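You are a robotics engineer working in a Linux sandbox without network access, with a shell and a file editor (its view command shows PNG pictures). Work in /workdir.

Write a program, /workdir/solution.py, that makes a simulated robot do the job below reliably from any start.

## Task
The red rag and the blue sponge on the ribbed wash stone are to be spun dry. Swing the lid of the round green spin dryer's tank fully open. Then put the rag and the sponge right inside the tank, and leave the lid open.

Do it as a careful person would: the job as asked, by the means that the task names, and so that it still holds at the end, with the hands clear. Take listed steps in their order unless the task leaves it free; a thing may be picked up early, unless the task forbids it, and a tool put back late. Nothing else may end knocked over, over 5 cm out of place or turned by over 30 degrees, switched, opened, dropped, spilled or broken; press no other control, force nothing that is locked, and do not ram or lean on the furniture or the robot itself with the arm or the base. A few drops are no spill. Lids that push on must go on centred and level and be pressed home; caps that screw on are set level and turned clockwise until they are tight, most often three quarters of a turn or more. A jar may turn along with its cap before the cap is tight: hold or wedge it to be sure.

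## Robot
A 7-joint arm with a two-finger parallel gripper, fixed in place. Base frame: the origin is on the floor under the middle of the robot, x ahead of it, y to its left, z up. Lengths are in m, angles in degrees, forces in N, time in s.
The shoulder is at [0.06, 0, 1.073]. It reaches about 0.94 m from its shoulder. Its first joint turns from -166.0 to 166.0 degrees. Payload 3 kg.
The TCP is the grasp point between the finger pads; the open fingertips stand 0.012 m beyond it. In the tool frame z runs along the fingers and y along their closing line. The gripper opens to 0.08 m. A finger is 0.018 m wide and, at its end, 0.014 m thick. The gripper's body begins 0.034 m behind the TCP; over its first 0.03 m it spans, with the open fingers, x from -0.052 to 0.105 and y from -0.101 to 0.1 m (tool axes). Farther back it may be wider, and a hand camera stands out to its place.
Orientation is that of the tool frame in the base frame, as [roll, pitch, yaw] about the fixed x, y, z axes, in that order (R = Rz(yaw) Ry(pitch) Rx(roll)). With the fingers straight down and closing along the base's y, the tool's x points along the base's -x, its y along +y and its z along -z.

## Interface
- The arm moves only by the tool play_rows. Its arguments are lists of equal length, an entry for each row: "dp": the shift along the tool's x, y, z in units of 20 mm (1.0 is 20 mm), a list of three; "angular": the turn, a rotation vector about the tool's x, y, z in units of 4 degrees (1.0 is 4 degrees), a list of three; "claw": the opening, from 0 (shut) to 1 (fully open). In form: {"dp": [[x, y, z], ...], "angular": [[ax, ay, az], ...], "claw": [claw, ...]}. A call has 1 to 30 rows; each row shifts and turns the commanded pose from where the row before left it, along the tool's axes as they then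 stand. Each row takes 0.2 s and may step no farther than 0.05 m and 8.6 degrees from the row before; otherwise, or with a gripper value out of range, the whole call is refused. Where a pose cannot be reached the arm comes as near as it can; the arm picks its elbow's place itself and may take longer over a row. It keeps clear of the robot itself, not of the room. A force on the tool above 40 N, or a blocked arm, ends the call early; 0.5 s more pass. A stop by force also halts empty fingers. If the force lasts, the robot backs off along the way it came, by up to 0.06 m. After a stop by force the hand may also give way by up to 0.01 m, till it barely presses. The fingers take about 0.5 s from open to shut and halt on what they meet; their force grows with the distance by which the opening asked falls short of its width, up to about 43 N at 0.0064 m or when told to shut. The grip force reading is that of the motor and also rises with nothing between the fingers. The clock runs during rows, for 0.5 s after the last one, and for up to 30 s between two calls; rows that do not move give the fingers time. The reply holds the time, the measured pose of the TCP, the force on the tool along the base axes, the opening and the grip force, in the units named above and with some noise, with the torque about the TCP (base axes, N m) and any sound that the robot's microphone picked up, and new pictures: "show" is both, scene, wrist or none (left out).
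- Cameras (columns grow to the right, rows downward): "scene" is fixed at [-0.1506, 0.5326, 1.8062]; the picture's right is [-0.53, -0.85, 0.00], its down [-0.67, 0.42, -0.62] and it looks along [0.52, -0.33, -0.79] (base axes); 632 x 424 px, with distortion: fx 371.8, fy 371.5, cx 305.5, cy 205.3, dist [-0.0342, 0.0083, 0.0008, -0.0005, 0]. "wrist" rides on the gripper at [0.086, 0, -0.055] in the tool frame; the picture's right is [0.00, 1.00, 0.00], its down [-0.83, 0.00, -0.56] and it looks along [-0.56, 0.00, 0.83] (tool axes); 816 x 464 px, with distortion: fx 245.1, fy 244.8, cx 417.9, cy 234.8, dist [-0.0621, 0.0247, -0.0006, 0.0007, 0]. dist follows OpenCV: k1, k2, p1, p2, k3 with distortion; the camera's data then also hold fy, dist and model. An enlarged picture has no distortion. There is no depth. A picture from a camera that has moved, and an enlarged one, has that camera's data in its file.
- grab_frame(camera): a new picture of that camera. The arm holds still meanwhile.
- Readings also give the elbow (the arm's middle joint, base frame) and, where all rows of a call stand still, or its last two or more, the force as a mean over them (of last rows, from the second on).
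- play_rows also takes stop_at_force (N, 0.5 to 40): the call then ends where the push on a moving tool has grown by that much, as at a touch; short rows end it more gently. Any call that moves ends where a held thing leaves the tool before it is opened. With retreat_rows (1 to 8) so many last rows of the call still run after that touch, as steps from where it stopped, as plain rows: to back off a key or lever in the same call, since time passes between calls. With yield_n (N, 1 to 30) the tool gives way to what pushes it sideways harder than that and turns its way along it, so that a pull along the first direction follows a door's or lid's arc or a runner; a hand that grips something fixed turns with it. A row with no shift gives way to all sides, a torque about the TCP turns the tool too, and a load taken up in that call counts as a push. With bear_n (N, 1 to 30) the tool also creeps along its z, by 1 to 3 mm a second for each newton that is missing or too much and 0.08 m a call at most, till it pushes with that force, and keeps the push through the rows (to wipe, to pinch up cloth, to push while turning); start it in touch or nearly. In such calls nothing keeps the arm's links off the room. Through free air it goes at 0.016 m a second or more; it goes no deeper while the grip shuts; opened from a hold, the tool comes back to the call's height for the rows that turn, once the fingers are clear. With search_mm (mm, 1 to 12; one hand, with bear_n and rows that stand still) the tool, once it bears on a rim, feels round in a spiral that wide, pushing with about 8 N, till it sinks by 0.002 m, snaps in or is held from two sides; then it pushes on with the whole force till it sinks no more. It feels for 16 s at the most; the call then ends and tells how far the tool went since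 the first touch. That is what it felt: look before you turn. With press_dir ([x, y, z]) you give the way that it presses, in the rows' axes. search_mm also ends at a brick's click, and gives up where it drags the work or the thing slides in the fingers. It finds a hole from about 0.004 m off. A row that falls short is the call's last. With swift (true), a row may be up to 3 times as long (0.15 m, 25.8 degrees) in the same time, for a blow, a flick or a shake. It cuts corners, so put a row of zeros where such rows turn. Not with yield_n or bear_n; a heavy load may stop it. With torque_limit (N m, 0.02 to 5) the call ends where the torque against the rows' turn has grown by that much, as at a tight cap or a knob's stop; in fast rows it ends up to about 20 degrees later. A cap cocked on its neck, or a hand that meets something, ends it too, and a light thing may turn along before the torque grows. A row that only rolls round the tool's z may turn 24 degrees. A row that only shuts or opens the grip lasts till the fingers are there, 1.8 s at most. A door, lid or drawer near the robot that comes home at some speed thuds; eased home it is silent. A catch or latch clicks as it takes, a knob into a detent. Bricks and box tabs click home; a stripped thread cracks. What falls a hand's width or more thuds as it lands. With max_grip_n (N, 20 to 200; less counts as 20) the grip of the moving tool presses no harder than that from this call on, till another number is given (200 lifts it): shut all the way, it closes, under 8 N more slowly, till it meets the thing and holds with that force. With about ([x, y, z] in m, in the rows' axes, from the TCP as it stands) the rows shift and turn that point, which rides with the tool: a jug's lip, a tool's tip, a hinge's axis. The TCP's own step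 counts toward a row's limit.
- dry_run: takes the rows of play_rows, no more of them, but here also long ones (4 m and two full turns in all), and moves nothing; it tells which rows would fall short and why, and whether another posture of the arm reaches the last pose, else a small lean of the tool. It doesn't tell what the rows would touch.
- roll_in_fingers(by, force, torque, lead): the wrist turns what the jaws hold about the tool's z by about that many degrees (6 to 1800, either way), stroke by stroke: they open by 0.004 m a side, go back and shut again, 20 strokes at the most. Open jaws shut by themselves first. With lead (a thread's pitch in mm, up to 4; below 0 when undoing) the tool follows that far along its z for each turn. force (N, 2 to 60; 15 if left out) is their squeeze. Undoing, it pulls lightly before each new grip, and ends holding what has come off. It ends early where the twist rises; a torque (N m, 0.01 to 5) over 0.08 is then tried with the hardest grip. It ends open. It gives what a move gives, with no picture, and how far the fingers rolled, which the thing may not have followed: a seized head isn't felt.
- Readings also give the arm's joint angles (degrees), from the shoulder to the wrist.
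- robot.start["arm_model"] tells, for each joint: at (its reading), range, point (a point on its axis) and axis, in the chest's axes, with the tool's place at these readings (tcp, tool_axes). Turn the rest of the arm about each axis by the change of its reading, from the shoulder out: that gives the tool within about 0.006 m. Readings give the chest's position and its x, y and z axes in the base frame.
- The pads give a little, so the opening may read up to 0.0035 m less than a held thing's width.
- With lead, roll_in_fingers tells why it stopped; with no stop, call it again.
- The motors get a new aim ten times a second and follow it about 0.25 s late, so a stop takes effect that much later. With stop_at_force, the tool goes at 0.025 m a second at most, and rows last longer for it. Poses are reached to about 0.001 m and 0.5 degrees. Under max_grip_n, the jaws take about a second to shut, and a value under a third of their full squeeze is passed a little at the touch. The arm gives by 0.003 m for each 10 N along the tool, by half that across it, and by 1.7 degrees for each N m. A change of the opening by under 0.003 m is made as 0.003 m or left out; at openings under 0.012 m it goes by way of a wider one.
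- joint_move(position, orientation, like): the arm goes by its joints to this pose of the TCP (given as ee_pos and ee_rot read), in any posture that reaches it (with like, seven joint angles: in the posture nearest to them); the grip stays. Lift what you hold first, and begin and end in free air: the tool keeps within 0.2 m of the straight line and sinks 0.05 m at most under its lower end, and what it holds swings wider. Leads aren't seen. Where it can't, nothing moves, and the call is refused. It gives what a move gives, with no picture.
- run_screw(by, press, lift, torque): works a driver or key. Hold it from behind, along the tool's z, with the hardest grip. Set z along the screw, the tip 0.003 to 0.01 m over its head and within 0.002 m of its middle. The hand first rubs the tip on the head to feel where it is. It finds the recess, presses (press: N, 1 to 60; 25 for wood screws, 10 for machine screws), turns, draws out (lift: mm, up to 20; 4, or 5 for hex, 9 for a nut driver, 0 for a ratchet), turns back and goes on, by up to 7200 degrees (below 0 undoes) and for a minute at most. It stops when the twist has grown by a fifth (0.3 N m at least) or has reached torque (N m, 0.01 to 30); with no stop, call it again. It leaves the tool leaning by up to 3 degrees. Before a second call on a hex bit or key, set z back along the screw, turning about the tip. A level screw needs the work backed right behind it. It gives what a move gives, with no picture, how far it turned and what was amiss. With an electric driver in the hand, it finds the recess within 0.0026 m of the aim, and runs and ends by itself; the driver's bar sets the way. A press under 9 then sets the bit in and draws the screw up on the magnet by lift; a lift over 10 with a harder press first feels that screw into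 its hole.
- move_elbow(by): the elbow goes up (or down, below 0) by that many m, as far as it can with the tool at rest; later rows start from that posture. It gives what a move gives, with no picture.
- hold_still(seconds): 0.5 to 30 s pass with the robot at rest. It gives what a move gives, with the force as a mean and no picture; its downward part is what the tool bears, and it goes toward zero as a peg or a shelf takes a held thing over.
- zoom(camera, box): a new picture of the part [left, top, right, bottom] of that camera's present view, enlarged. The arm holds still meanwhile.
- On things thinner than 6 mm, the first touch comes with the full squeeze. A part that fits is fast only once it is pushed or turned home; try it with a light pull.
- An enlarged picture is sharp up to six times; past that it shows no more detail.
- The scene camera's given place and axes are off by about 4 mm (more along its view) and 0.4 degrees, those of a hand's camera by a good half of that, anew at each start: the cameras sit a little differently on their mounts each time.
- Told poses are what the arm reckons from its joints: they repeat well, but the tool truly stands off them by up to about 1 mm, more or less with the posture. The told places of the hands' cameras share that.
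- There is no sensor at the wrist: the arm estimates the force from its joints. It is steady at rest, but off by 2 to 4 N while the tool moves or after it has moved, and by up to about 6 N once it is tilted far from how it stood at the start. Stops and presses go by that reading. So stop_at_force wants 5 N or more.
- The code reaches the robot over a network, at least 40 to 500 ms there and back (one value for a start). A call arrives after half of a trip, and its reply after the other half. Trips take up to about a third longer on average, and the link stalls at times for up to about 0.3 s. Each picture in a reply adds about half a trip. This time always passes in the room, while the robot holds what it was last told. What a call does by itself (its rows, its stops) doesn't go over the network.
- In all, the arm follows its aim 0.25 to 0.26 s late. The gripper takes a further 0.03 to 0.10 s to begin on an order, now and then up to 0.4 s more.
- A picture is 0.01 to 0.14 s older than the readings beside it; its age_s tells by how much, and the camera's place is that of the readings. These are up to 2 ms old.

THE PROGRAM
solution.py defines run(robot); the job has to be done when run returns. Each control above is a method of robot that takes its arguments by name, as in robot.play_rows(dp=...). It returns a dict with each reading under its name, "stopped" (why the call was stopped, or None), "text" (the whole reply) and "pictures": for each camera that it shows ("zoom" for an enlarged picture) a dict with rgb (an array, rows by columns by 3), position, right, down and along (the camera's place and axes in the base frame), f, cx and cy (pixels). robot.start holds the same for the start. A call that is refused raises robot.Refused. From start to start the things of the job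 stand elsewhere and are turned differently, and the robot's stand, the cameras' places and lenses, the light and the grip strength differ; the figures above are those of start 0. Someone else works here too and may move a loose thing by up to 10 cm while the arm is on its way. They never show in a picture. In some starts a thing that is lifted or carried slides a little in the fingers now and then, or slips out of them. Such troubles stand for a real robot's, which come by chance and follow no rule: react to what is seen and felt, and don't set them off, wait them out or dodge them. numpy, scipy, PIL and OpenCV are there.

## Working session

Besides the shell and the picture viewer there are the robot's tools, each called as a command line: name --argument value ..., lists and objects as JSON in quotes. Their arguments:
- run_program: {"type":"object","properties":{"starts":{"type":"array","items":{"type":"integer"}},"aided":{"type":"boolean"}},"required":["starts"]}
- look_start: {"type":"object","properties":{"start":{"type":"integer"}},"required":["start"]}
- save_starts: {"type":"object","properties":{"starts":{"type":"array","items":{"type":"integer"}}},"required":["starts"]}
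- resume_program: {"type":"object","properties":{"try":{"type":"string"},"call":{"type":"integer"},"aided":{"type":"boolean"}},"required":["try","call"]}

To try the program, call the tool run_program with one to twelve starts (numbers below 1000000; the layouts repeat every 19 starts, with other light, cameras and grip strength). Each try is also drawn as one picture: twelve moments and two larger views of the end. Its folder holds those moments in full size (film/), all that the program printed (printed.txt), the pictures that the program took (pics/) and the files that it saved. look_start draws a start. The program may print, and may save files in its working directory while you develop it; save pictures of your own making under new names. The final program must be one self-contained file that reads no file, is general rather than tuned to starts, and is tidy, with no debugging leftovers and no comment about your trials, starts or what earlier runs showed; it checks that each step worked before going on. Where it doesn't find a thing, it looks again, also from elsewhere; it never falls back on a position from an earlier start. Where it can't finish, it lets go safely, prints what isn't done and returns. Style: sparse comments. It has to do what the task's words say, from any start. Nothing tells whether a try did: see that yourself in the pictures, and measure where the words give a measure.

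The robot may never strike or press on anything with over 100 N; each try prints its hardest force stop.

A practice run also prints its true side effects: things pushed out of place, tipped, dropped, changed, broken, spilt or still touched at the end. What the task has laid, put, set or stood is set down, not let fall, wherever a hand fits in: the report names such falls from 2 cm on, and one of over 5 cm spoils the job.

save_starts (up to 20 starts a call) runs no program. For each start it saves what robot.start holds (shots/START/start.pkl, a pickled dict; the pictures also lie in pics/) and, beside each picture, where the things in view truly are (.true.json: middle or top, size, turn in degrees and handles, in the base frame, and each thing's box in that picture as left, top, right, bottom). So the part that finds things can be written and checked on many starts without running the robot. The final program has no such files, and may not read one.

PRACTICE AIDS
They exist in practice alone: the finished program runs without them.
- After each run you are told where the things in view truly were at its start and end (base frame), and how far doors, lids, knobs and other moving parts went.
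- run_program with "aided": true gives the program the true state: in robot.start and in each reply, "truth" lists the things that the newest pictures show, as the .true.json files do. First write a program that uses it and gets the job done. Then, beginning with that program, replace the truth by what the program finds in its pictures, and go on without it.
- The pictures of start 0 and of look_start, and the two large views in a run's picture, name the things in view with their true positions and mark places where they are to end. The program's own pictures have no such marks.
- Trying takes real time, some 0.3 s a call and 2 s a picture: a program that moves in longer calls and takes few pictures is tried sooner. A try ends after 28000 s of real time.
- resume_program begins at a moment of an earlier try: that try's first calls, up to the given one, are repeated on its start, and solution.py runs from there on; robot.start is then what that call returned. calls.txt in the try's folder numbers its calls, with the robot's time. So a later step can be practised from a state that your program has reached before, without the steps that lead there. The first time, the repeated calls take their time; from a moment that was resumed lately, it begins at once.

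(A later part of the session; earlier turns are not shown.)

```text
truly, at the end (base frame, m): spin dryer lid middle [0.783, 0.259, 0.894], turned to 92.0 degrees (shut 0.0, open 92.0); sponge middle [0.655, 0.136, 0.492]; spin dryer drum top [0.651, 0.127, 0.462], turned -45.0 degrees; red rag middle [0.645, 0.131, 0.468], its own corners [[0.535, 0.119, 0.463], [0.68, 0.049, 0.464], [0.663, 0.119, 0.461], [0.608, 0.166, 0.461]], 27% lying open; water heater gas valve middle [0.83, -0.248, 0.9], turned to -0.0 degrees (shut 0.0, open 90.0); spin dryer dial middle [0.484, -0.011, 0.63], turned to -0.0 degrees (shut 0.0, open 90.0)
truly, parts that move: spin dryer lid turns from 0 (shut) to 92 (open) degrees: -0 at the start, -0 to 92 on the way, 92 at the end; water heater gas valve turns from 0 (shut) to 90 (open) degrees: -0 at the start, -0 to -0 on the way, -0 at the end; spin dryer dial turns from 0 (shut) to 90 (open) degrees: -0 at the start, -0 to -0 on the way, -0 at the end
1.1] w0.0798 g0.0 q[56, -26, -1, 121, 0, 85, -16] 
  102.8 look_over<locate<pick_sponge p[0.106, 0.384, 1.011] r[-180, 0, -106] F[2.6, 1.8, 0.4] w0.0798 g0.1 q[65, -25, 18, 153, 9, 52, 1] 
  104.0 straighten<look_over<locate  p[0.106, 0.384, 1.011] r[180, 0, -106] F[1.7, 0.9, -0.3] w0.0798 g0.1 q[81, -24, 2, 153, 1, 51, 8] 
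# intersect ([0.1757, 0.3911, 0.8302], 0.0007)
# fit_sponge ([0.1747, 0.3896, 0.8279], np.float64(-45.0), 0.031)
# choose_grasp ([0.1747, 0.3896, 0.8354], 'z', [-0.1711, -0.1711, -0.9703], 'head', -45, 'depth', [0.1502])
  109.2 pick_sponge                  p[0.186, 0.399, 0.894] r[-166, 0, 135] F[1.8, -0.3, 0.2] w0.0798 g0.1 q[59, 2, 12, 143, 8, 48, 110] 
# fit_sponge ([0.176, 0.3913, 0.8279], np.float64(-45.0), 0.031)
  110.3 pick_sponge                  p[0.182, 0.398, 0.869] r[-166, 0, 135] F[1.9, 0.7, -0.6] w0.0798 g0.2 q[59, 5, 12, 145, 7, 43, 111] 
  112.4 feel<pick_sponge             p[0.176, 0.391, 0.836] r[-166, 0, 135] F[1.8, 0.2, 0.4] w0.0798 g0.1 q[64, 9, 8, 146, 9, 37, 109] 
  113.7 grip<pick_sponge             p[0.176, 0.391, 0.836] r[-166, 0, 135] F[1.6, -0.2, 2.4] w0.0322 g9.3 q[64, 9, 8, 146, 9, 37, 109] 
  115.5                              p[0.176, 0.391, 0.972] r[-166, 0, 135] F[1.5, -0.3, -1.6] w0.0320 g8.5 q[63, -9, 8, 143, 9, 59, 110] 
  120.1 place                        p[0.657, 0.136, 0.973] r[177, -12, 148] F[0.4, 0.6, -0.2] w0.0320 g7.7 q[32, 22, -24, 104, 22, 65, 30] 
  121.7 straighten<place             p[0.657, 0.135, 0.973] r[177, -12, 148] F[0.5, 1.0, -0.2] w0.0320 g8.6 q[10, 20, 0, 105, 12, 62, 36] 
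  126.0 place                        p[0.654, 0.133, 0.564] r[177, -13, 148] F[1.9, 0.4, 1.5] w0.0320 g7.9 q[8, 70, 3, 87, 16, 31, 28] 
  129.9 feel<place                   p[0.655, 0.133, 0.496] r[176, -12, 148] F[0.8, 0.2, 3.3] w0.0325 g9.2 q[9, 82, 3, 75, 16, 31, 28] stopped in row 3: the force on the tool changed by as much as was aske
  132.1 grip<place                   p[0.655, 0.133, 0.495] r[177, -12, 147] F[1.5, 1.0, -0.1] w0.0801 g0.0 q[9, 83, 3, 75, 16, 31, 28] 
  134.0 place                        p[0.654, 0.133, 0.574] r[177, -12, 147] F[1.5, 1.2, 0.4] w0.0801 g0.0 q[8, 68, 3, 89, 16, 31, 28] 
  137.6 rise<place                   p[0.654, 0.132, 1.0] r[177, -12, 147] F[1.4, 0.5, -0.6] w0.0801 g0.1 q[10, 18, 0, 104, 12, 66, 37] 
  141.0 look_in_tank                 p[0.636, 0.116, 1.034] r[180, 0, -135] F[-0.1, 0.2, 0.1] w0.0801 g0.0 q[7, 9, 5, 113, -1, 58, -33] 
# holds ('sponge', True)
Done.

start 104: the program ran to its end; ended at 238 s after 131 calls; force stops 0; side effects: none; picture: runs/008_start104/film.png
truly, at the start (base frame, m): spin dryer lid middle [0.684, 0.09, 0.713], turned to -0.0 degrees (shut 0.0, open 92.0); sponge middle [0.212, 0.353, 0.825]; red rag middle [0.268, 0.554, 0.81], its own corners [[0.282, 0.38, 0.809], [0.438, 0.559, 0.811], [0.258, 0.72, 0.81], [0.101, 0.54, 0.812]], 100% lying open
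truly, at the end (base frame, m): spin dryer lid middle [0.818, 0.224, 0.894], turned to 92.0 degrees (shut 0.0, open 92.0); sponge middle [0.676, 0.083, 0.487]; spin dryer drum top [0.686, 0.092, 0.462], turned -45.0 degrees; red rag middle [0.706, 0.091, 0.469], its own corners [[0.639, 0.177, 0.464], [0.74, 0.037, 0.463], [0.73, 0.048, 0.461], [0.619, 0.143, 0.461]], 35% lying open
truly, parts that move: spin dryer lid turns from 0 (shut) to 92 (open) degrees: -0 at the start, -0 to 92 on the way, 92 at the end; water heater gas valve turns from 0 (shut) to 90 (open) degrees: -0 at the start, -0 to -0 on the way, -0 at the end; spin dryer dial turns from 0 (shut) to 90 (open) degrees: -0 at the start, -0 to -0 on the way, -0 at the end
796 g0.1 q[51, -30, 0, 124, 0, 86, -18] 
  201.9 look_over<locate<pick_sponge p[0.141, 0.334, 1.018] r[-180, 0, -114] F[0.3, 0.4, 0.2] w0.0796 g0.1 q[60, -34, 17, 158, 12, 56, 1] 
  203.1 straighten<look_over<locate  p[0.14, 0.334, 1.018] r[180, 0, -114] F[-0.4, 2.2, -1.2] w0.0796 g0.1 q[75, -33, 1, 159, 1, 54, 10] 
# intersect ([0.2107, 0.3342, 0.8343], 0.0002)
# fit_sponge ([0.2086, 0.3331, 0.8339], np.float64(-49.0), 0.031)
# choose_grasp ([0.2086, 0.3331, 0.8414], 'z', [-0.1825, -0.1588, -0.9703], 'head', -49, 'depth', [0.1411])
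  207.9 pick_sponge                  p[0.221, 0.342, 0.9] r[-166, 0, 131] F[-0.9, -0.3, -1.7] w0.0796 g0.0 q[48, -5, 15, 151, 9, 47, 105] 
# fit_sponge ([0.2049, 0.3413, 0.8339], np.float64(-49.6), 0.031)
  208.9 pick_sponge                  p[0.21, 0.347, 0.875] r[-166, 0, 131] F[-1.4, 0.6, -1.0] w0.0796 g0.0 q[49, -1, 16, 151, 9, 43, 107] 
  210.9 feel<pick_sponge             p[0.205, 0.341, 0.841] r[-166, 0, 131] F[-2.0, 0.8, 0.5] w0.0796 g0.0 q[49, 4, 16, 153, 8, 36, 107] 
  212.0 grip<pick_sponge             p[0.206, 0.341, 0.843] r[-166, 0, 131] F[0.1, 1.7, 2.4] w0.0313 g6.5 q[49, 4, 16, 153, 8, 36, 107] 
  213.8                              p[0.205, 0.341, 0.978] r[-166, 0, 131] F[-1.1, -1.0, -1.8] w0.0308 g4.2 q[53, -16, 12, 149, 10, 60, 107] 
  218.4 place                        p[0.689, 0.09, 0.977] r[176, -13, 147] F[-2.1, 3.4, 1.4] w0.0308 g4.8 q[23, 26, -21, 97, 21, 68, 28] 
  219.8 straighten<place             p[0.689, 0.09, 0.977] r[176, -13, 147] F[-2.1, 2.0, -1.5] w0.0308 g4.3 q[5, 25, 0, 97, 12, 66, 33] 
  223.8 place                        p[0.689, 0.09, 0.572] r[177, -12, 147] F[-0.6, 3.2, -0.6] w0.0308 g4.6 q[5, 72, 2, 80, 14, 36, 27] 
  227.6 feel<place                   p[0.69, 0.092, 0.504] r[177, -12, 147] F[-2.9, 2.5, 2.2] w0.0304 g3.5 q[5, 85, 2, 66, 14, 37, 27] stopped in row 3: the force on the tool changed by as much as was aske
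  229.5 grip<place                   p[0.688, 0.092, 0.504] r[177, -12, 147] F[-3.2, 1.7, 3.6] w0.0798 g0.3 q[5, 85, 2, 67, 14, 37, 27] 
  231.3 place                        p[0.687, 0.092, 0.582] r[176, -12, 147] F[-1.2, 1.9, -1.4] w0.0797 g0.0 q[5, 70, 2, 82, 14, 36, 26] 
  234.7 rise<place                   p[0.687, 0.092, 1.001] r[176, -12, 147] F[-1.2, 2.6, 0.3] w0.0797 g0.1 q[5, 23, 0, 97, 11, 68, 34] 
  238.2 look_in_tank                 p[0.67, 0.074, 1.04] r[180, 0, -135] F[-2.2, 0.6, -0.3] w0.0797 g0.0 q[1, 13, 6, 106, -1, 61, -37] 
# holds ('sponge', True)
Done.

start 105: the program ran to its end; ended at 157 s after 67 calls; force stops 1, the hardest at 40 N; side effects: none; picture: runs/008_start105/film.png
truly, at the start (base frame, m): spin dryer lid middle [0.72, 0.126, 0.713], turned to -0.0 degrees (shut 0.0, open 92.0); sponge middle [0.247, 0.389, 0.825]; red rag middle [0.304, 0.589, 0.81], its own corners [[0.317, 0.415, 0.809], [0.474, 0.595, 0.811], [0.293, 0.755, 0.81], [0.137, 0.576, 0.812]], 100% lying open
truly, at the end (base frame, m): spin dryer lid middle [0.853, 0.259, 0.894], turned to 92.0 degrees (shut 0.0, open 92.0); sponge middle [0.702, 0.127, 0.49]; spin dryer drum top [0.721, 0.127, 0.462], turned -45.0 degrees; red rag middle [0.706, 0.129, 0.47], its own corners [[0.627, 0.155, 0.466], [0.765, 0.081, 0.463], [0.74, 0.135, 0.461], [0.662, 0.154, 0.464]], 33% lying open; water heater gas valve middle [0.901, -0.248, 0.9], turned to -0.0 degrees (shut 0.0, open 90.0); spin dryer dial middle [0.555, -0.011, 0.63], turned to -0.0 degrees (shut 0.0, open 90.0)
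truly, parts that move: spin dryer lid turns from 0 (shut) to 92 (open) degrees: -0 at the start, -0 to 92 on the way, 92 at the end; water heater gas valve turns from 0 (shut) to 90 (open) degrees: -0 at the start, -0 to -0 on the way, -0 at the end; spin dryer dial turns from 0 (shut) to 90 (open) degrees: -0 at the start, -0 to -0 on the way, -0 at the end
0.9] w0.0799 g0.0 q[50, -21, 1, 118, 0, 84, -15] 
  114.7 look_over<locate<pick_sponge p[0.176, 0.394, 1.01] r[-180, 0, -115] F[2.5, 0.5, -1.8] w0.0799 g0.0 q[56, -20, 17, 149, 7, 51, 2] 
  116.2 straighten<look_over<locate  p[0.176, 0.394, 1.01] r[-180, 0, -115] F[1.2, 0.9, -1.4] w0.0799 g0.1 q[71, -19, 2, 149, 1, 50, 7] 
# intersect ([0.2451, 0.391, 0.8306], 0.0004)
# fit_sponge ([0.2444, 0.3908, 0.8266], np.float64(-45.0), 0.031)
# choose_grasp ([0.2444, 0.3908, 0.8341], 'z', [-0.1711, -0.1711, -0.9703], 'head', -45, 'depth', [0.1494])
  121.4 pick_sponge                  p[0.254, 0.401, 0.892] r[-166, 0, 135] F[1.9, 0.2, -0.9] w0.0799 g0.1 q[55, 7, 8, 138, 4, 49, 105] 
# fit_sponge ([0.2484, 0.3898, 0.8266], np.float64(-45.0), 0.031)
  123.2 pick_sponge                  p[0.254, 0.396, 0.868] r[-166, 0, 135] F[1.5, -0.7, -0.2] w0.0799 g0.0 q[54, 9, 8, 139, 4, 45, 104] 
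  125.5 feel<pick_sponge             p[0.249, 0.389, 0.835] r[-166, 0, 135] F[2.4, -1.5, 0.3] w0.0799 g0.1 q[59, 13, 4, 141, 6, 40, 103] 
  127.2 grip<pick_sponge             p[0.249, 0.389, 0.835] r[-166, 0, 135] F[1.5, -1.1, 1.3] w0.0319 g9.2 q[59, 13, 4, 141, 5, 40, 104] 
  129.3                              p[0.248, 0.388, 0.971] r[-166, 0, 135] F[2.3, 0.6, -1.6] w0.0319 g8.7 q[58, -5, 5, 138, 5, 60, 104] 
  134.1 place                        p[0.708, 0.125, 0.972] r[180, -13, 158] F[2.2, -0.6, -1.2] w0.0319 g8.6 q[23, 32, -18, 87, 17, 74, 23] 
  135.8 straighten<place             p[0.708, 0.124, 0.972] r[180, -13, 158] F[1.2, -0.6, -2.3] w0.0319 g8.8 q[9, 31, 0, 87, 7, 73, 28] 
  140.2 place                        p[0.707, 0.126, 0.564] r[179, -13, 158] F[0.9, -1.2, -2.4] w0.0319 g9.1 q[9, 79, 1, 66, 8, 46, 25] 
  144.4 feel<place                   p[0.707, 0.125, 0.493] r[180, -13, 158] F[2.8, -0.5, 0.7] w0.0319 g9.0 q[9, 96, 1, 45, 8, 50, 26] stopped in row 3: the force on the tool changed by as much as was aske
  146.5 grip<place                   p[0.706, 0.124, 0.493] r[180, -13, 158] F[0.3, -0.3, -2.2] w0.0797 g0.1 q[9, 95, 1, 46, 8, 50, 26] 
  148.7 place                        p[0.706, 0.124, 0.572] r[180, -13, 158] F[-0.5, -0.4, -2.7] w0.0797 g0.1 q[9, 77, 1, 69, 8, 45, 25] 
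  152.6 rise<place                   p[0.704, 0.123, 1.0] r[180, -13, 158] F[0.7, -1.0, -1.7] w0.0797 g0.1 q[9, 29, 0, 86, 7, 76, 29] 
  155.9 look_in_tank                 p[0.708, 0.114, 1.034] r[-180, 0, -135] F[0.5, 0.0, -0.9] w0.0797 g0.1 q[3, 21, 8, 96, -3, 63, -34] 
# holds ('sponge', True)
Done.

start 106: the program ran to its end; ended at 144 s after 68 calls; force stops 0; side effects: none; picture: runs/008_start106/film.png
truly, at the start (base frame, m): spin dryer lid middle [0.755, 0.09, 0.713], turned to -0.0 degrees (shut 0.0, open 92.0); sponge middle [0.283, 0.353, 0.825]; red rag middle [0.339, 0.554, 0.81], its own corners [[0.352, 0.379, 0.809], [0.509, 0.559, 0.811], [0.329, 0.72, 0.81], [0.172, 0.54, 0.812]], 100% lying open
truly, at the end (base frame, m): spin dryer lid middle [0.889, 0.224, 0.894], turned to 92.0 degrees (shut 0.0, open 92.0); sponge middle [0.74, 0.095, 0.502]; spin dryer drum top [0.757, 0.092, 0.462], turned -45.0 degrees; red rag middle [0.742, 0.097, 0.472], its own corners [[0.66, 0.075, 0.464], [0.834, 0.05, 0.463], [0.775, 0.186, 0.461], [0.724, 0.181, 0.465]], 35% lying open; spin dryer dial middle [0.59, -0.046, 0.63], turned to -0.0 degrees (shut 0.0, open 90.0)
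truly, parts that move: spin dryer lid turns from 0 (shut) to 92 (open) degrees: -0 at the start, -0 to 92 on the way, 92 at the end; water heater gas valve turns from 0 (shut) to 90 (open) degrees: -0 at the start, -0 to -0 on the way, -0 at the end; spin dryer dial turns from 0 (shut) to 90 (open) degrees: -0 at the start, -0 to -0 on the way, -0 at the end
ok_over<locate  p[0.352, 0.308, 1.231] r[-180, 0, -117] F[-1.6, 0.3, 1.4] w0.0798 g0.1 q[47, -24, -1, 120, 0, 84, -16] 
  106.8 look_over<locate<pick_sponge p[0.215, 0.364, 1.011] r[-180, 0, -122] F[-2.0, 2.5, -0.6] w0.0798 g0.2 q[53, -23, 14, 151, 7, 51, 3] 
  108.1 straighten<look_over<locate  p[0.215, 0.363, 1.01] r[-180, 0, -122] F[-1.8, 1.4, -0.5] w0.0798 g0.1 q[64, -22, 3, 151, 2, 51, 8] 
# intersect ([0.2844, 0.352, 0.8288], 0.0004)
# fit_sponge ([0.2829, 0.352, 0.8262], np.float64(-45.0), 0.031)
# choose_grasp ([0.2829, 0.352, 0.8337], 'z', [-0.1711, -0.1711, -0.9703], 'head', -45, 'depth', [0.1488])
  112.8 pick_sponge                  p[0.294, 0.363, 0.892] r[-166, 0, 135] F[-3.5, 0.7, 2.2] w0.0798 g0.0 q[46, 5, 10, 141, 2, 49, 100] 
# fit_sponge ([0.2836, 0.3517, 0.8262], np.float64(-45.0), 0.031)
  114.2 pick_sponge                  p[0.289, 0.356, 0.868] r[-166, 0, 135] F[-1.9, 0.8, -0.2] w0.0798 g0.0 q[46, 7, 10, 142, 2, 44, 100] 
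  116.4 feel<pick_sponge             p[0.283, 0.352, 0.834] r[-166, 0, 135] F[-2.7, 0.8, 0.8] w0.0798 g0.1 q[50, 11, 6, 144, 2, 39, 100] 
  117.6 grip<pick_sponge             p[0.283, 0.352, 0.834] r[-166, 0, 134] F[-2.6, 1.0, 1.0] w0.0315 g9.0 q[50, 11, 6, 144, 3, 39, 100] 
  119.6                              p[0.283, 0.352, 0.97] r[-166, 0, 134] F[-2.6, 0.4, -0.5] w0.0315 g8.9 q[49, -7, 7, 140, 4, 60, 99] 
  124.1 place                        p[0.744, 0.095, 0.971] r[173, -8, -173] F[-2.9, -0.1, 1.4] w0.0315 g9.0 q[17, 36, -15, 81, 16, 73, -8] 
  125.5 straighten<place             p[0.744, 0.095, 0.971] r[174, -7, -173] F[-2.5, 1.0, 0.1] w0.0315 g9.5 q[6, 35, 0, 81, 6, 71, -3] 
  129.5 place                        p[0.742, 0.094, 0.59] r[173, -7, -173] F[-1.2, -0.1, 1.7] w0.0315 g9.4 q[5, 78, 2, 64, 7, 46, -6] 
  133.3 feel<place                   p[0.743, 0.093, 0.515] r[174, -7, -173] F[-1.2, 0.3, -0.1] w0.0315 g8.9 q[6, 97, 1, 39, 6, 51, -5] 
  135.2 grip<place                   p[0.743, 0.093, 0.516] r[174, -7, -173] F[-0.8, 0.8, -0.4] w0.0798 g0.0 q[6, 97, 1, 39, 6, 51, -5] 
  137.2 place                        p[0.742, 0.093, 0.595] r[173, -7, -173] F[-0.5, 0.1, 0.2] w0.0798 g0.0 q[6, 77, 2, 65, 7, 45, -6] 
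  140.7 rise<place                   p[0.742, 0.093, 1.0] r[174, -7, -173] F[-2.5, -1.5, -0.2] w0.0798 g0.0 q[5, 33, 2, 81, 6, 74, -2] 
  143.2 look_in_tank                 p[0.744, 0.075, 1.034] r[180, 0, -135] F[-0.5, 0.5, -0.2] w0.0798 g0.0 q[2, 26, 5, 87, -2, 66, -37] 
# holds ('sponge', True)
Done.

start 107: the program ran to its end; ended at 135 s after 68 calls; force stops 1, the hardest at 40 N; side effects: none; picture: runs/008_start107/film.png
truly, at the start (base frame, m): spin dryer lid middle [0.72, 0.126, 0.713], turned to -0.0 degrees (shut 0.0, open 92.0); sponge middle [0.247, 0.389, 0.825]; red rag middle [0.304, 0.589, 0.81], its own corners [[0.317, 0.415, 0.809], [0.474, 0.595, 0.811], [0.294, 0.755, 0.81], [0.137, 0.576, 0.812]], 100% lying open
truly, at the end (base frame, m): spin dryer lid middle [0.853, 0.259, 0.894], turned to 92.0 degrees (shut 0.0, open 92.0); sponge middle [0.708, 0.122, 0.488]; spin dryer drum top [0.721, 0.127, 0.462], turned -45.0 degrees; red rag middle [0.686, 0.087, 0.469], its own corners [[0.577, 0.122, 0.477], [0.741, 0.035, 0.461], [0.711, 0.065, 0.461], [0.663, 0.132, 0.466]], 32% lying open; spin dryer dial middle [0.555, -0.011, 0.63], turned to -0.0 degrees (shut 0.0, open 90.0)
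truly, parts that move: spin dryer lid turns from 0 (shut) to 92 (open) degrees: -0 at the start, -0 to 92 on the way, 92 at the end; water heater gas valve turns from 0 (shut) to 90 (open) degrees: -0 at the start, -0 to -0 on the way, -0 at the end; spin dryer dial turns from 0 (shut) to 90 (open) degrees: -0 at the start, -0 to -0 on the way, -0 at the end
.1, 0.9, -0.1] w0.0801 g0.1 q[49, -22, 0, 118, 0, 84, -16] 
   98.0 look_over<locate<pick_sponge p[0.182, 0.392, 1.013] r[-180, 0, -115] F[0.7, -0.8, 1.4] w0.0801 g0.0 q[56, -20, 17, 149, 7, 51, 3] 
   99.2 straighten<look_over<locate  p[0.182, 0.392, 1.013] r[-180, 0, -115] F[0.7, 0.6, 0.4] w0.0801 g0.1 q[70, -20, 3, 149, 1, 51, 7] 
# intersect ([0.2506, 0.3886, 0.8289], 0.0007)
# fit_sponge ([0.2481, 0.3871, 0.8281], np.float64(-45.0), 0.031)
# choose_grasp ([0.2481, 0.3871, 0.8356], 'z', [-0.1711, -0.1711, -0.9703], 'head', -45, 'depth', [0.1494])
  103.7 pick_sponge                  p[0.258, 0.398, 0.893] r[-166, 0, 135] F[0.3, -0.3, 3.0] w0.0801 g0.1 q[53, 6, 9, 138, 4, 50, 104] 
# fit_sponge ([0.2466, 0.3881, 0.8281], np.float64(-45.0), 0.031)
  104.8 pick_sponge                  p[0.252, 0.394, 0.869] r[-166, 0, 135] F[1.2, 0.9, 0.6] w0.0801 g0.1 q[53, 8, 10, 140, 4, 45, 104] 
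  106.8 feel<pick_sponge             p[0.246, 0.388, 0.836] r[-166, 0, 135] F[1.4, 0.5, 2.4] w0.0801 g0.0 q[58, 12, 5, 141, 5, 40, 103] 
  108.4 grip<pick_sponge             p[0.247, 0.389, 0.836] r[-166, 0, 135] F[-0.3, -0.3, 4.6] w0.0309 g9.5 q[58, 12, 5, 141, 5, 40, 104] stopped in row 1: the held thing left the tool; the commanded pose is 
  110.2                              p[0.247, 0.388, 0.974] r[-166, 0, 135] F[-0.4, -0.3, 1.1] w0.0318 g8.4 q[57, -5, 6, 138, 6, 61, 104] 
  114.6 place                        p[0.707, 0.12, 0.971] r[180, -13, 157] F[0.0, 1.5, -1.2] w0.0318 g8.8 q[22, 32, -18, 87, 17, 74, 23] 
  116.0 straighten<place             p[0.707, 0.12, 0.971] r[179, -13, 157] F[1.3, 0.0, -0.3] w0.0318 g8.4 q[9, 31, 0, 88, 8, 72, 28] 
  120.0 place                        p[0.706, 0.118, 0.564] r[180, -13, 157] F[0.2, -0.1, 1.2] w0.0318 g7.7 q[8, 79, 1, 67, 9, 46, 24] 
  123.6 feel<place                   p[0.709, 0.119, 0.491] r[180, -13, 157] F[1.4, -0.9, 4.2] w0.0318 g9.1 q[8, 97, 1, 44, 8, 51, 26] 
  125.9 grip<place                   p[0.708, 0.119, 0.491] r[180, -13, 157] F[-0.2, 0.0, -0.8] w0.0795 g0.0 q[8, 97, 1, 44, 8, 51, 26] 
  127.7 place                        p[0.707, 0.12, 0.568] r[180, -13, 158] F[-1.3, 1.1, -0.7] w0.0795 g0.2 q[8, 78, 1, 68, 8, 46, 24] 
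  131.3 rise<place                   p[0.706, 0.12, 1.0] r[180, -13, 158] F[0.4, 0.5, -1.0] w0.0795 g0.0 q[9, 29, 0, 86, 7, 76, 28] 
  134.5 look_in_tank                 p[0.71, 0.11, 1.034] r[180, 0, -135] F[-0.1, 1.0, 0.1] w0.0795 g0.1 q[3, 21, 7, 95, -3, 64, -33] 
# holds ('sponge', True)
Done.

start 108: the program ran to its end; ended at 141 s after 68 calls; force stops 0; side effects: none; picture: runs/008_start108/film.png
truly, at the start (base frame, m): spin dryer lid middle [0.684, 0.09, 0.713], turned to -0.0 degrees (shut 0.0, open 92.0); sponge middle [0.212, 0.353, 0.825]; red rag middle [0.269, 0.554, 0.81], its own corners [[0.282, 0.379, 0.809], [0.439, 0.559, 0.811], [0.258, 0.72, 0.81], [0.101, 0.54, 0.812]], 100% lying open
truly, at the end (base frame, m): spin dryer lid middle [0.818, 0.224, 0.894], turned to 92.0 degrees (shut 0.0, open 92.0); sponge middle [0.692, 0.098, 0.492]; spin dryer drum top [0.686, 0.092, 0.462], turned -45.0 degrees; red rag middle [0.676, 0.077, 0.469], its own corners [[0.664, 0.17, 0.472], [0.721, 0.022, 0.461], [0.72, 0.008, 0.464], [0.654, 0.141, 0.461]], 23% lying open; spin dryer dial middle [0.52, -0.046, 0.63], turned to -0.0 degrees (shut 0.0, open 90.0)
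truly, parts that move: spin dryer lid turns from 0 (shut) to 92 (open) degrees: -0 at the start, -0 to 92 on the way, 92 at the end; water heater gas valve turns from 0 (shut) to 90 (open) degrees: -0 at the start, -0 to -0 on the way, -0 at the end; spin dryer dial turns from 0 (shut) to 90 (open) degrees: -0 at the start, -0 to -0 on the way, -0 at the end
ick_sponge p[0.144, 0.353, 1.011] r[-180, 0, -112] F[-1.7, 0.8, 1.0] w0.0799 g0.0 q[60, -30, 17, 156, 10, 52, 1] 
  103.9 straighten<look_over<locate  p[0.144, 0.353, 1.011] r[-180, 0, -112] F[1.1, 0.4, 0.7] w0.0799 g0.1 q[75, -29, 2, 157, 1, 52, 8] 
# intersect ([0.2121, 0.3535, 0.8258], 0.0003)
# fit_sponge ([0.2096, 0.3525, 0.8264], np.float64(-45.0), 0.031)
# choose_grasp ([0.2096, 0.3525, 0.8339], 'z', [-0.1711, -0.1711, -0.9703], 'head', -45, 'depth', [0.1511])
  108.7 pick_sponge                  p[0.22, 0.362, 0.892] r[-166, 0, 135] F[-1.8, 0.8, 0.9] w0.0799 g0.1 q[51, -1, 14, 147, 6, 47, 105] 
# fit_sponge ([0.2103, 0.3578, 0.8264], np.float64(-45.0), 0.031)
  109.8 pick_sponge                  p[0.216, 0.364, 0.867] r[-166, 0, 135] F[-1.5, 1.0, 0.3] w0.0799 g0.0 q[51, 3, 14, 148, 6, 42, 105] 
  111.9 feel<pick_sponge             p[0.211, 0.358, 0.834] r[-166, 0, 135] F[0.0, -0.5, -0.7] w0.0799 g0.0 q[51, 8, 14, 149, 5, 37, 106] 
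  113.9 grip<pick_sponge             p[0.21, 0.358, 0.834] r[-166, 0, 135] F[-0.9, 0.2, 1.4] w0.0324 g8.6 q[51, 8, 14, 149, 5, 36, 107] stopped in row 1: the held thing left the tool; the commanded pose is 
  115.7                              p[0.21, 0.357, 0.972] r[-166, 0, 135] F[0.1, 2.3, -0.6] w0.0317 g9.6 q[51, -12, 15, 146, 9, 60, 104] 
  120.4 place                        p[0.688, 0.094, 0.97] r[176, -12, 148] F[1.0, -0.9, 1.5] w0.0317 g8.9 q[21, 26, -18, 98, 20, 67, 28] 
  121.8 straighten<place             p[0.688, 0.094, 0.97] r[177, -12, 148] F[-0.1, 0.1, 0.0] w0.0317 g8.9 q[6, 25, 0, 98, 11, 65, 33] 
  125.8 place                        p[0.688, 0.095, 0.563] r[176, -12, 148] F[0.0, -0.1, 0.5] w0.0317 g8.4 q[5, 74, 2, 79, 14, 36, 26] 
  129.9 feel<place                   p[0.689, 0.095, 0.493] r[176, -13, 148] F[-2.1, 1.1, 3.9] w0.0319 g9.3 q[5, 88, 2, 63, 14, 38, 26] stopped in row 3: the force on the tool changed by as much as was aske
  131.5 grip<place                   p[0.688, 0.095, 0.491] r[176, -13, 148] F[-1.4, 0.1, 0.3] w0.0797 g0.0 q[5, 88, 2, 64, 14, 37, 26] 
  133.3 place                        p[0.688, 0.095, 0.571] r[176, -13, 148] F[-0.3, 1.1, -1.0] w0.0797 g0.1 q[5, 72, 2, 80, 14, 36, 26] 
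  136.9 rise<place                   p[0.686, 0.096, 1.001] r[176, -13, 148] F[-0.3, 1.8, -0.2] w0.0797 g0.0 q[6, 23, 0, 97, 11, 69, 34] 
  140.4 look_in_tank                 p[0.67, 0.076, 1.034] r[-180, 0, -135] F[0.3, -0.1, 0.0] w0.0797 g0.1 q[2, 13, 6, 107, -2, 60, -37] 
# holds ('sponge', True)
Done.

start 109: the program ran to its end; ended at 170 s after 68 calls; force stops 0; side effects: none; picture: runs/008_start109/film.png
truly, at the start (base frame, m): spin dryer lid middle [0.684, 0.09, 0.713], turned to -0.0 degrees (shut 0.0, open 92.0); sponge middle [0.212, 0.353, 0.825]; red rag middle [0.268, 0.554, 0.81], its own corners [[0.282, 0.38, 0.809], [0.438, 0.559, 0.811], [0.258, 0.72, 0.81], [0.101, 0.54, 0.812]], 100% lying open
truly, at the end (base frame, m): spin dryer lid middle [0.818, 0.224, 0.894], turned to 92.0 degrees (shut 0.0, open 92.0); sponge middle [0.683, 0.094, 0.492]; spin dryer drum top [0.686, 0.092, 0.462], turned -45.0 degrees; red rag middle [0.692, 0.094, 0.469], its own corners [[0.652, 0.153, 0.461], [0.741, 0.055, 0.461], [0.707, 0.068, 0.463], [0.679, 0.129, 0.462]], 26% lying open
truly, parts that move: spin dryer lid turns from 0 (shut) to 92 (open) degrees: -0 at the start, -0 to 92 on the way, 92 at the end; water heater gas valve turns from 0 (shut) to 90 (open) degrees: -0 at the start, -0 to -0 on the way, -0 at the end; spin dryer dial turns from 0 (shut) to 90 (open) degrees: -0 at the start, -0 to -0 on the way, -0 at the end
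7 g0.1 q[50, -32, 0, 126, 0, 85, -18] 
  125.3 look_over<locate<pick_sponge p[0.145, 0.351, 1.013] r[-180, 0, -113] F[-1.6, 1.2, 1.4] w0.0797 g0.0 q[60, -30, 17, 156, 10, 53, 1] 
  127.0 straighten<look_over<locate  p[0.145, 0.351, 1.012] r[180, 0, -113] F[-2.0, 1.9, 0.0] w0.0797 g0.3 q[74, -29, 2, 156, 1, 53, 8] 
# intersect ([0.2145, 0.3524, 0.8308], 0.0014)
# fit_sponge ([0.2135, 0.3534, 0.8284], np.float64(-45.0), 0.031)
# choose_grasp ([0.2135, 0.3534, 0.8359], 'z', [-0.1711, -0.1711, -0.9703], 'head', -45, 'depth', [0.1503])
  132.8 pick_sponge                  p[0.223, 0.363, 0.895] r[-166, 0, 135] F[-0.5, 1.5, -0.7] w0.0797 g0.1 q[51, -1, 14, 147, 6, 47, 105] 
# fit_sponge ([0.2145, 0.3564, 0.8284], np.float64(-45.0), 0.031)
  134.8 pick_sponge                  p[0.221, 0.363, 0.869] r[-166, 0, 135] F[-3.3, 0.9, 0.8] w0.0797 g0.1 q[51, 3, 14, 148, 6, 43, 105] 
  137.2 feel<pick_sponge             p[0.214, 0.356, 0.836] r[-166, 0, 135] F[-2.1, 2.0, 0.6] w0.0797 g0.1 q[51, 7, 14, 150, 6, 37, 105] 
  138.8 grip<pick_sponge             p[0.214, 0.357, 0.837] r[-166, 0, 135] F[-2.5, 1.6, 2.2] w0.0323 g9.2 q[51, 7, 14, 150, 6, 37, 105] 
  141.1                              p[0.214, 0.356, 0.972] r[-166, 0, 135] F[-2.5, 0.5, -1.1] w0.0321 g8.3 q[54, -12, 11, 146, 8, 60, 104] 
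  146.2 place                        p[0.689, 0.094, 0.973] r[176, -13, 148] F[-1.3, 0.5, 0.5] w0.0320 g8.2 q[24, 27, -21, 97, 21, 68, 27] 
  148.0 straighten<place             p[0.689, 0.094, 0.973] r[176, -12, 148] F[-0.5, -0.5, 1.0] w0.0320 g7.2 q[6, 25, 0, 98, 12, 66, 33] 
  152.4 place                        p[0.689, 0.095, 0.568] r[176, -12, 148] F[-3.1, 0.0, 0.1] w0.0320 g8.0 q[5, 73, 2, 79, 14, 36, 26] 
  156.7 feel<place                   p[0.689, 0.093, 0.497] r[177, -12, 148] F[-2.8, 0.1, 3.9] w0.0323 g8.6 q[5, 86, 2, 65, 14, 37, 27] stopped in row 3: the force on the tool changed by as much as was aske
  158.9 grip<place                   p[0.689, 0.094, 0.496] r[176, -13, 148] F[-1.9, 0.4, 0.7] w0.0797 g0.0 q[5, 87, 2, 65, 14, 37, 26] 
  161.2 place                        p[0.688, 0.093, 0.577] r[176, -12, 147] F[-0.8, 0.7, -2.3] w0.0797 g0.1 q[5, 71, 2, 81, 15, 36, 26] 
  165.2 rise<place                   p[0.688, 0.093, 1.0] r[176, -12, 147] F[-0.1, 1.3, -1.9] w0.0797 g0.1 q[6, 23, 0, 97, 12, 68, 34] 
  169.0 look_in_tank                 p[0.67, 0.076, 1.036] r[-180, 0, -135] F[-2.2, 0.7, 0.6] w0.0797 g0.1 q[2, 13, 6, 107, -2, 60, -37] 
# holds ('sponge', True)
Done.

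start 110: the program ran to its end; ended at 137 s after 69 calls; force stops 0; side effects: none; picture: runs/008_start110/film.png
truly, at the start (base frame, m): spin dryer lid middle [0.684, 0.09, 0.713], turned to -0.0 degrees (shut 0.0, open 92.0); sponge middle [0.212, 0.353, 0.825]; red rag middle [0.268, 0.554, 0.81], its own corners [[0.282, 0.38, 0.809], [0.438, 0.559, 0.811], [0.258, 0.72, 0.81], [0.101, 0.54, 0.812]], 100% lying open
truly, at the end (base frame, m): spin dryer lid middle [0.818, 0.224, 0.894], turned to 92.0 degrees (shut 0.0, open 92.0); sponge middle [0.69, 0.101, 0.49]; spin dryer drum top [0.686, 0.092, 0.462], turned -45.0 degrees; red rag middle [0.679, 0.074, 0.47], its own corners [[0.576, 0.046, 0.461], [0.74, 0.039, 0.461], [0.7, 0.05, 0.461], [0.649, 0.115, 0.461]], 32% lying open; water heater gas valve middle [0.866, -0.284, 0.9], turned to -0.0 degrees (shut 0.0, open 90.0); spin dryer dial middle [0.52, -0.046, 0.63], turned to -0.0 degrees (shut 0.0, open 90.0)
truly, parts that move: spin dryer lid turns from 0 (shut) to 92 (open) degrees: -0 at the start, -0 to 92 on the way, 92 at the end; water heater gas valve turns from 0 (shut) to 90 (open) degrees: -0 at the start, -0 to -0 on the way, -0 at the end; spin dryer dial turns from 0 (shut) to 90 (open) degrees: -0 at the start, -0 to -0 on the way, -0 at the end
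, [-0.1729, -0.1692, -0.9703], 'head', -46, 'depth', [0.1484])
  105.8 pick_sponge                  p[0.22, 0.363, 0.897] r[-166, 0, 134] F[1.4, -1.1, 0.8] w0.0795 g0.0 q[51, -1, 14, 147, 7, 48, 105] 
# fit_sponge ([0.2105, 0.359, 0.831], np.float64(-45.0), 0.031)
  106.8 pick_sponge                  p[0.216, 0.365, 0.873] r[-166, 0, 134] F[2.3, 0.0, -0.2] w0.0795 g0.0 q[51, 2, 14, 148, 6, 43, 106] 
  108.8 feel<pick_sponge             p[0.211, 0.359, 0.838] r[-166, 0, 134] F[1.6, 0.3, -0.4] w0.0795 g0.0 q[51, 7, 15, 149, 6, 37, 106] 
  109.8 grip<pick_sponge             p[0.211, 0.359, 0.84] r[-166, 0, 134] F[2.1, 0.7, 1.4] w0.0310 g9.0 q[51, 7, 15, 149, 6, 37, 106] 
  110.6                              p[0.211, 0.358, 0.878] r[-166, 0, 134] F[1.7, 0.3, -4.2] w0.0313 g7.4 q[50, 0, 15, 149, 8, 44, 105] stopped in row 2: the held thing left the tool; the commanded pose is 
Trying again: the arm did not get there (stopped in row 2: the held thing left the tool; the commanded pose is now the measured one)
  112.2 rise                         p[0.21, 0.358, 1.0] r[-166, 0, 134] F[2.1, -0.2, -2.4] w0.0310 g6.6 q[50, -15, 15, 144, 10, 65, 104] 
  113.0                              p[0.21, 0.358, 0.975] r[-166, 0, 134] F[0.6, -0.9, 0.0] w0.0310 g7.4 q[50, -13, 15, 145, 10, 60, 104] 
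  117.6 place                        p[0.688, 0.096, 0.976] r[176, -12, 148] F[0.4, 0.7, -0.2] w0.0310 g6.7 q[21, 26, -17, 98, 19, 67, 28] 
  118.9 straighten<place             p[0.688, 0.096, 0.977] r[176, -12, 148] F[1.2, 0.3, -2.1] w0.0310 g7.3 q[6, 24, 0, 98, 12, 65, 33] 
  122.9 place                        p[0.688, 0.094, 0.567] r[177, -12, 148] F[1.3, 0.3, -0.3] w0.0310 g7.8 q[5, 73, 2, 79, 14, 36, 26] 
  126.5 feel<place                   p[0.689, 0.096, 0.502] r[176, -13, 148] F[-0.2, -0.2, 0.8] w0.0313 g7.9 q[5, 85, 2, 66, 14, 37, 26] stopped in row 3: the force on the tool changed by as much as was aske
  128.1 grip<place                   p[0.688, 0.096, 0.501] r[176, -12, 148] F[0.6, 0.0, -0.6] w0.0800 g0.0 q[5, 86, 2, 66, 14, 37, 26] 
  129.9 place                        p[0.687, 0.095, 0.581] r[176, -12, 148] F[1.5, -0.5, -1.5] w0.0800 g0.1 q[5, 71, 2, 82, 14, 36, 26] 
  133.3 rise<place                   p[0.687, 0.095, 1.001] r[176, -12, 148] F[0.8, 1.0, -2.0] w0.0800 g0.2 q[6, 23, 0, 96, 11, 69, 33] 
  136.7 look_in_tank                 p[0.67, 0.077, 1.035] r[180, 0, -135] F[1.6, -0.7, -2.5] w0.0800 g0.0 q[2, 13, 6, 106, -1, 60, -37] 
# holds ('sponge', True)
Done.

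start 111: the program ran to its end; ended at 158 s after 76 calls; force stops 0; side effects: none; picture: runs/008_start111/film.png
truly, at the start (base frame, m): spin dryer lid middle [0.649, 0.126, 0.713], turned to -0.0 degrees (shut 0.0, open 92.0); sponge middle [0.177, 0.389, 0.825]; red rag middle [0.233, 0.589, 0.81], its own corners [[0.246, 0.415, 0.809], [0.403, 0.595, 0.811], [0.223, 0.755, 0.81], [0.066, 0.576, 0.812]], 100% lying open
truly, at the end (base frame, m): spin dryer lid middle [0.783, 0.259, 0.894], turned to 92.0 degrees (shut 0.0, open 92.0); sponge middle [0.656, 0.137, 0.486]; spin dryer drum top [0.651, 0.127, 0.462], turned -45.0 degrees; red rag middle [0.667, 0.154, 0.47], its own corners [[0.594, 0.188, 0.466], [0.715, 0.098, 0.462], [0.712, 0.163, 0.461], [0.645, 0.194, 0.463]], 36% lying open; spin dryer dial middle [0.484, -0.011, 0.63], turned to -0.0 degrees (shut 0.0, open 90.0)
truly, parts that move: spin dryer lid turns from 0 (shut) to 92 (open) degrees: -0 at the start, -0 to 92 on the way, 92 at the end; water heater gas valve turns from 0 (shut) to 90 (open) degrees: -0 at the start, -0 to -0 on the way, -0 at the end; spin dryer dial turns from 0 (shut) to 90 (open) degrees: -0 at the start, -0 to -0 on the way, -0 at the end
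0.0796 g0.0 q[53, -26, 1, 122, 0, 84, -17] 
  119.9 look_over<locate<pick_sponge p[0.105, 0.381, 1.007] r[-180, 0, -106] F[1.4, -1.9, -0.4] w0.0796 g0.0 q[63, -25, 20, 153, 11, 51, 1] 
  121.3 straighten<look_over<locate  p[0.106, 0.381, 1.007] r[180, 0, -106] F[0.9, -1.5, -0.4] w0.0796 g0.1 q[81, -24, 2, 154, 1, 50, 8] 
# intersect ([0.1749, 0.3898, 0.8262], 0.0003)
# fit_sponge ([0.1741, 0.3895, 0.8235], np.float64(-45.0), 0.031)
# choose_grasp ([0.1741, 0.3895, 0.831], 'z', [-0.1711, -0.1711, -0.9703], 'head', -45, 'depth', [0.1503])
  126.3 pick_sponge                  p[0.184, 0.4, 0.889] r[-166, 0, 135] F[0.4, -2.0, 0.7] w0.0796 g0.2 q[59, 3, 12, 144, 8, 47, 110] 
# fit_sponge ([0.1774, 0.3903, 0.8235], np.float64(-45.0), 0.031)
  127.5 pick_sponge                  p[0.183, 0.396, 0.865] r[-166, 0, 135] F[0.8, -0.6, 0.4] w0.0796 g0.1 q[59, 6, 12, 145, 7, 42, 110] 
  129.6 feel<pick_sponge             p[0.177, 0.391, 0.832] r[-166, 0, 135] F[1.7, 0.5, 0.7] w0.0796 g0.3 q[63, 10, 8, 146, 8, 37, 110] 
  131.2 grip<pick_sponge             p[0.177, 0.39, 0.832] r[-166, 0, 135] F[1.0, -0.5, 1.2] w0.0321 g9.6 q[63, 10, 8, 146, 8, 36, 110] stopped in row 1: the held thing left the tool; the commanded pose is 
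  133.0                              p[0.177, 0.39, 0.969] r[-166, 0, 135] F[0.7, -1.1, -1.2] w0.0321 g9.0 q[62, -9, 9, 143, 9, 58, 110] 
  137.7 place                        p[0.656, 0.134, 0.967] r[176, -13, 148] F[0.8, -0.1, -0.3] w0.0321 g9.5 q[31, 22, -24, 105, 22, 64, 30] 
  139.3 straighten<place             p[0.656, 0.134, 0.967] r[176, -13, 148] F[3.0, -0.3, 0.1] w0.0321 g9.3 q[10, 21, 0, 105, 13, 62, 36] 
  143.3 place                        p[0.656, 0.131, 0.559] r[177, -13, 147] F[0.3, -1.3, 2.3] w0.0321 g9.1 q[8, 71, 3, 86, 16, 31, 28] 
  147.0 feel<place                   p[0.655, 0.133, 0.486] r[177, -12, 147] F[-0.4, -0.3, 3.1] w0.0321 g9.9 q[9, 84, 3, 72, 16, 31, 28] 
  148.6 grip<place                   p[0.655, 0.133, 0.484] r[177, -12, 147] F[0.1, -0.4, 0.5] w0.0796 g0.1 q[9, 85, 3, 72, 16, 31, 28] 
  150.5 place                        p[0.654, 0.132, 0.564] r[177, -12, 147] F[1.1, 0.7, -0.2] w0.0796 g0.0 q[9, 70, 3, 87, 16, 30, 28] 
  154.2 rise<place                   p[0.655, 0.132, 1.0] r[177, -12, 147] F[1.6, 0.0, -0.2] w0.0796 g0.0 q[10, 18, 0, 104, 12, 66, 37] 
  157.6 look_in_tank                 p[0.636, 0.114, 1.03] r[180, 0, -135] F[0.1, -1.8, -0.2] w0.0796 g0.0 q[7, 9, 4, 113, -1, 58, -33] 
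# holds ('sponge', True)
Done.
```

```bash
cd /workdir && for s in 102 105 107; do echo == $s; grep -n -B3 -A2 -E "above 40|force on the tool (was|is)|blocked|Trying|Looking" runs/008_start$s/printed.txt | cut -c1-220; done; for s in 104 111 109; do echo == $s; grep -n -B1 -E "Trying|Looking|SOUND|left the tool" runs/008_start$s/printed.txt | cut -c1-240; done; grep -h "lid_angle" runs/008_*/printed.txt | tr '\n' ' '; ls runs/008_start100/pics runs/008_start101/pics | tr '\n' ' '
```

```text
== 102
== 105
== 107
== 104
41-   63.4                              p[0.272, 0.552, 1.089] r[180, 0, -135] F[-0.2, 0.2, -0.6] w0.0000 g30.3 q[54, 7, 16, 108, -2, 66, 26] 
42:Trying again: the rag is not in the fingers
--
72-  128.1 feel<pick_sponge             p[0.209, 0.358, 0.842] r[-166, 0, 135] F[-1.9, -1.3, -0.2] w0.0798 g0.0 q[51, 6, 15, 150, 5, 38, 106] 
73:  129.8 grip<pick_sponge             p[0.21, 0.359, 0.844] r[-166, 0, 135] F[-1.0, 0.3, 0.3] w0.0319 g5.5 q[51, 6, 15, 149, 6, 38, 106] stopped in row 1: the held thing left the tool; the commanded pose is 
74:  130.8                              p[0.21, 0.359, 0.895] r[-166, 0, 135] F[-1.2, -0.4, -4.4] w0.0290 g0.0 q[51, -2, 15, 149, 8, 46, 105] stopped in row 3: the held thing left the tool; the commanded pose is 
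75:Trying again: the arm did not get there (stopped in row 3: the held thing left the tool; the commanded pose is now the measured one)
--
87-  148.9 feel<pick_sponge             p[0.201, 0.348, 0.842] r[-166, 0, 134] F[-2.1, -0.5, 1.5] w0.0800 g0.0 q[50, 5, 17, 152, 6, 37, 106] 
88:  150.5 grip<pick_sponge             p[0.203, 0.349, 0.844] r[-166, 0, 134] F[-1.2, 0.4, -1.2] w0.0326 g6.2 q[50, 4, 16, 152, 6, 37, 106] stopped in row 1: the held thing left the tool; the commanded pose is 
89:  151.3                              p[0.202, 0.349, 0.87] r[-166, 0, 134] F[-1.8, 0.3, -0.8] w0.0289 g0.0 q[50, 0, 17, 152, 8, 42, 106] stopped in row 2: the held thing left the tool; the commanded pose is 
90:Trying again: the arm did not get there (stopped in row 2: the held thing left the tool; the commanded pose is now the measured one)
--
103-  170.7 grip<pick_sponge             p[0.202, 0.345, 0.843] r[-166, 0, 136] F[-0.6, 0.7, 2.1] w0.0307 g6.3 q[49, 4, 17, 152, 5, 37, 105] 
104:  171.8                              p[0.202, 0.344, 0.899] r[-166, 0, 136] F[-2.6, 0.5, -1.9] w0.0292 g0.1 q[49, -6, 17, 152, 8, 47, 103] stopped in row 3: the held thing left the tool; the commanded pose is 
105:Trying again: the arm did not get there (stopped in row 3: the held thing left the tool; the commanded pose is now the measured one)
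--
117-  189.7 feel<pick_sponge             p[0.213, 0.334, 0.841] r[-166, 0, 135] F[-2.0, 0.4, 0.2] w0.0800 g0.0 q[47, 4, 17, 153, 6, 37, 104] 
118:  191.5 grip<pick_sponge             p[0.214, 0.336, 0.843] r[-166, 0, 135] F[-2.0, 0.1, 1.6] w0.0311 g6.5 q[47, 4, 17, 153, 6, 37, 104] stopped in row 1: the held thing left the tool; the commanded pose is 
119:  192.9                              p[0.213, 0.335, 0.928] r[-166, 0, 135] F[-0.8, 1.1, -1.1] w0.0296 g0.0 q[47, -10, 17, 152, 9, 52, 102] stopped in row 4: the held thing left the tool; the commanded pose is 
120:Trying again: the arm did not get there (stopped in row 4: the held thing left the tool; the commanded pose is now the measured one)
== 111
10-   13.3 grip<lift_lid<open_lid       p[0.551, 0.03, 0.749] r[180, 0, 135] F[1.0, -1.7, 1.0] w0.0135 g43.3 q[0, 30, 2, 136, -4, 15, 52] 
11:   16.3 lift_lid<open_lid            p[0.594, 0.074, 0.895] r[-179, 0, 135] F[0.1, -1.2, 1.3] w0.0000 g33.5 q[4, 14, 4, 129, -2, 38, 55] stopped in row 12: the held thing left the tool; the commanded pose is
--
69-  129.6 feel<pick_sponge             p[0.177, 0.391, 0.832] r[-166, 0, 135] F[1.7, 0.5, 0.7] w0.0796 g0.3 q[63, 10, 8, 146, 8, 37, 110] 
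70:  131.2 grip<pick_sponge             p[0.177, 0.39, 0.832] r[-166, 0, 135] F[1.0, -0.5, 1.2] w0.0321 g9.6 q[63, 10, 8, 146, 8, 36, 110] stopped in row 1: the held thing left the tool; the commanded pose is 
== 109
# lid_angle (54.0, 0.33) # lid_angle (92.0, 0.33) # lid_angle (55.0, 0.3) # lid_angle (91.0, 0.3) # lid_angle (53.0, 0.35) # lid_angle (94.0, 0.35) # lid_angle (56.0, 0.32) # lid_angle (90.0, 0.32) # lid_angle (55.0, 0.34) # lid_angle (92.0, 0.34) # lid_angle (54.0, 0.27) # lid_angle (93.0, 0.27) # lid_angle (54.0, 0.31) # lid_angle (92.0, 0.31) # lid_angle (54.0, 0.33) # lid_angle (92.0, 0.33) # lid_angle (55.0, 0.33) # lid_angle (92.0, 0.33) # lid_angle (29.0, 0.39) # lid_angle (56.0, 0.39) # lid_angle (91.0, 0.39) runs/008_start100/pics: 000_scene.json 000_scene.png 000_wrist.json 000_wrist.png 002_wrist.json 002_wrist.png 005_wrist.json 005_wrist.png 007_wrist.json 007_wrist.png 017_wrist.json 017_wrist.png 020_wrist.json 020_wrist.png 022_wrist.json 022_wrist.png 024_wrist.json 024_wrist.png  runs/008_start101/pics: 000_scene.json 000_scene.png 000_wrist.json 000_wrist.png 002_wrist.json 002_wrist.png 004_wrist.json 004_wrist.png 007_wrist.json 007_wrist.png 017_wrist.json 017_wrist.png 019_wrist.json 019_wrist.png 021_wrist.json 021_wrist.png 023_wrist.json 023_wrist.png 
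```

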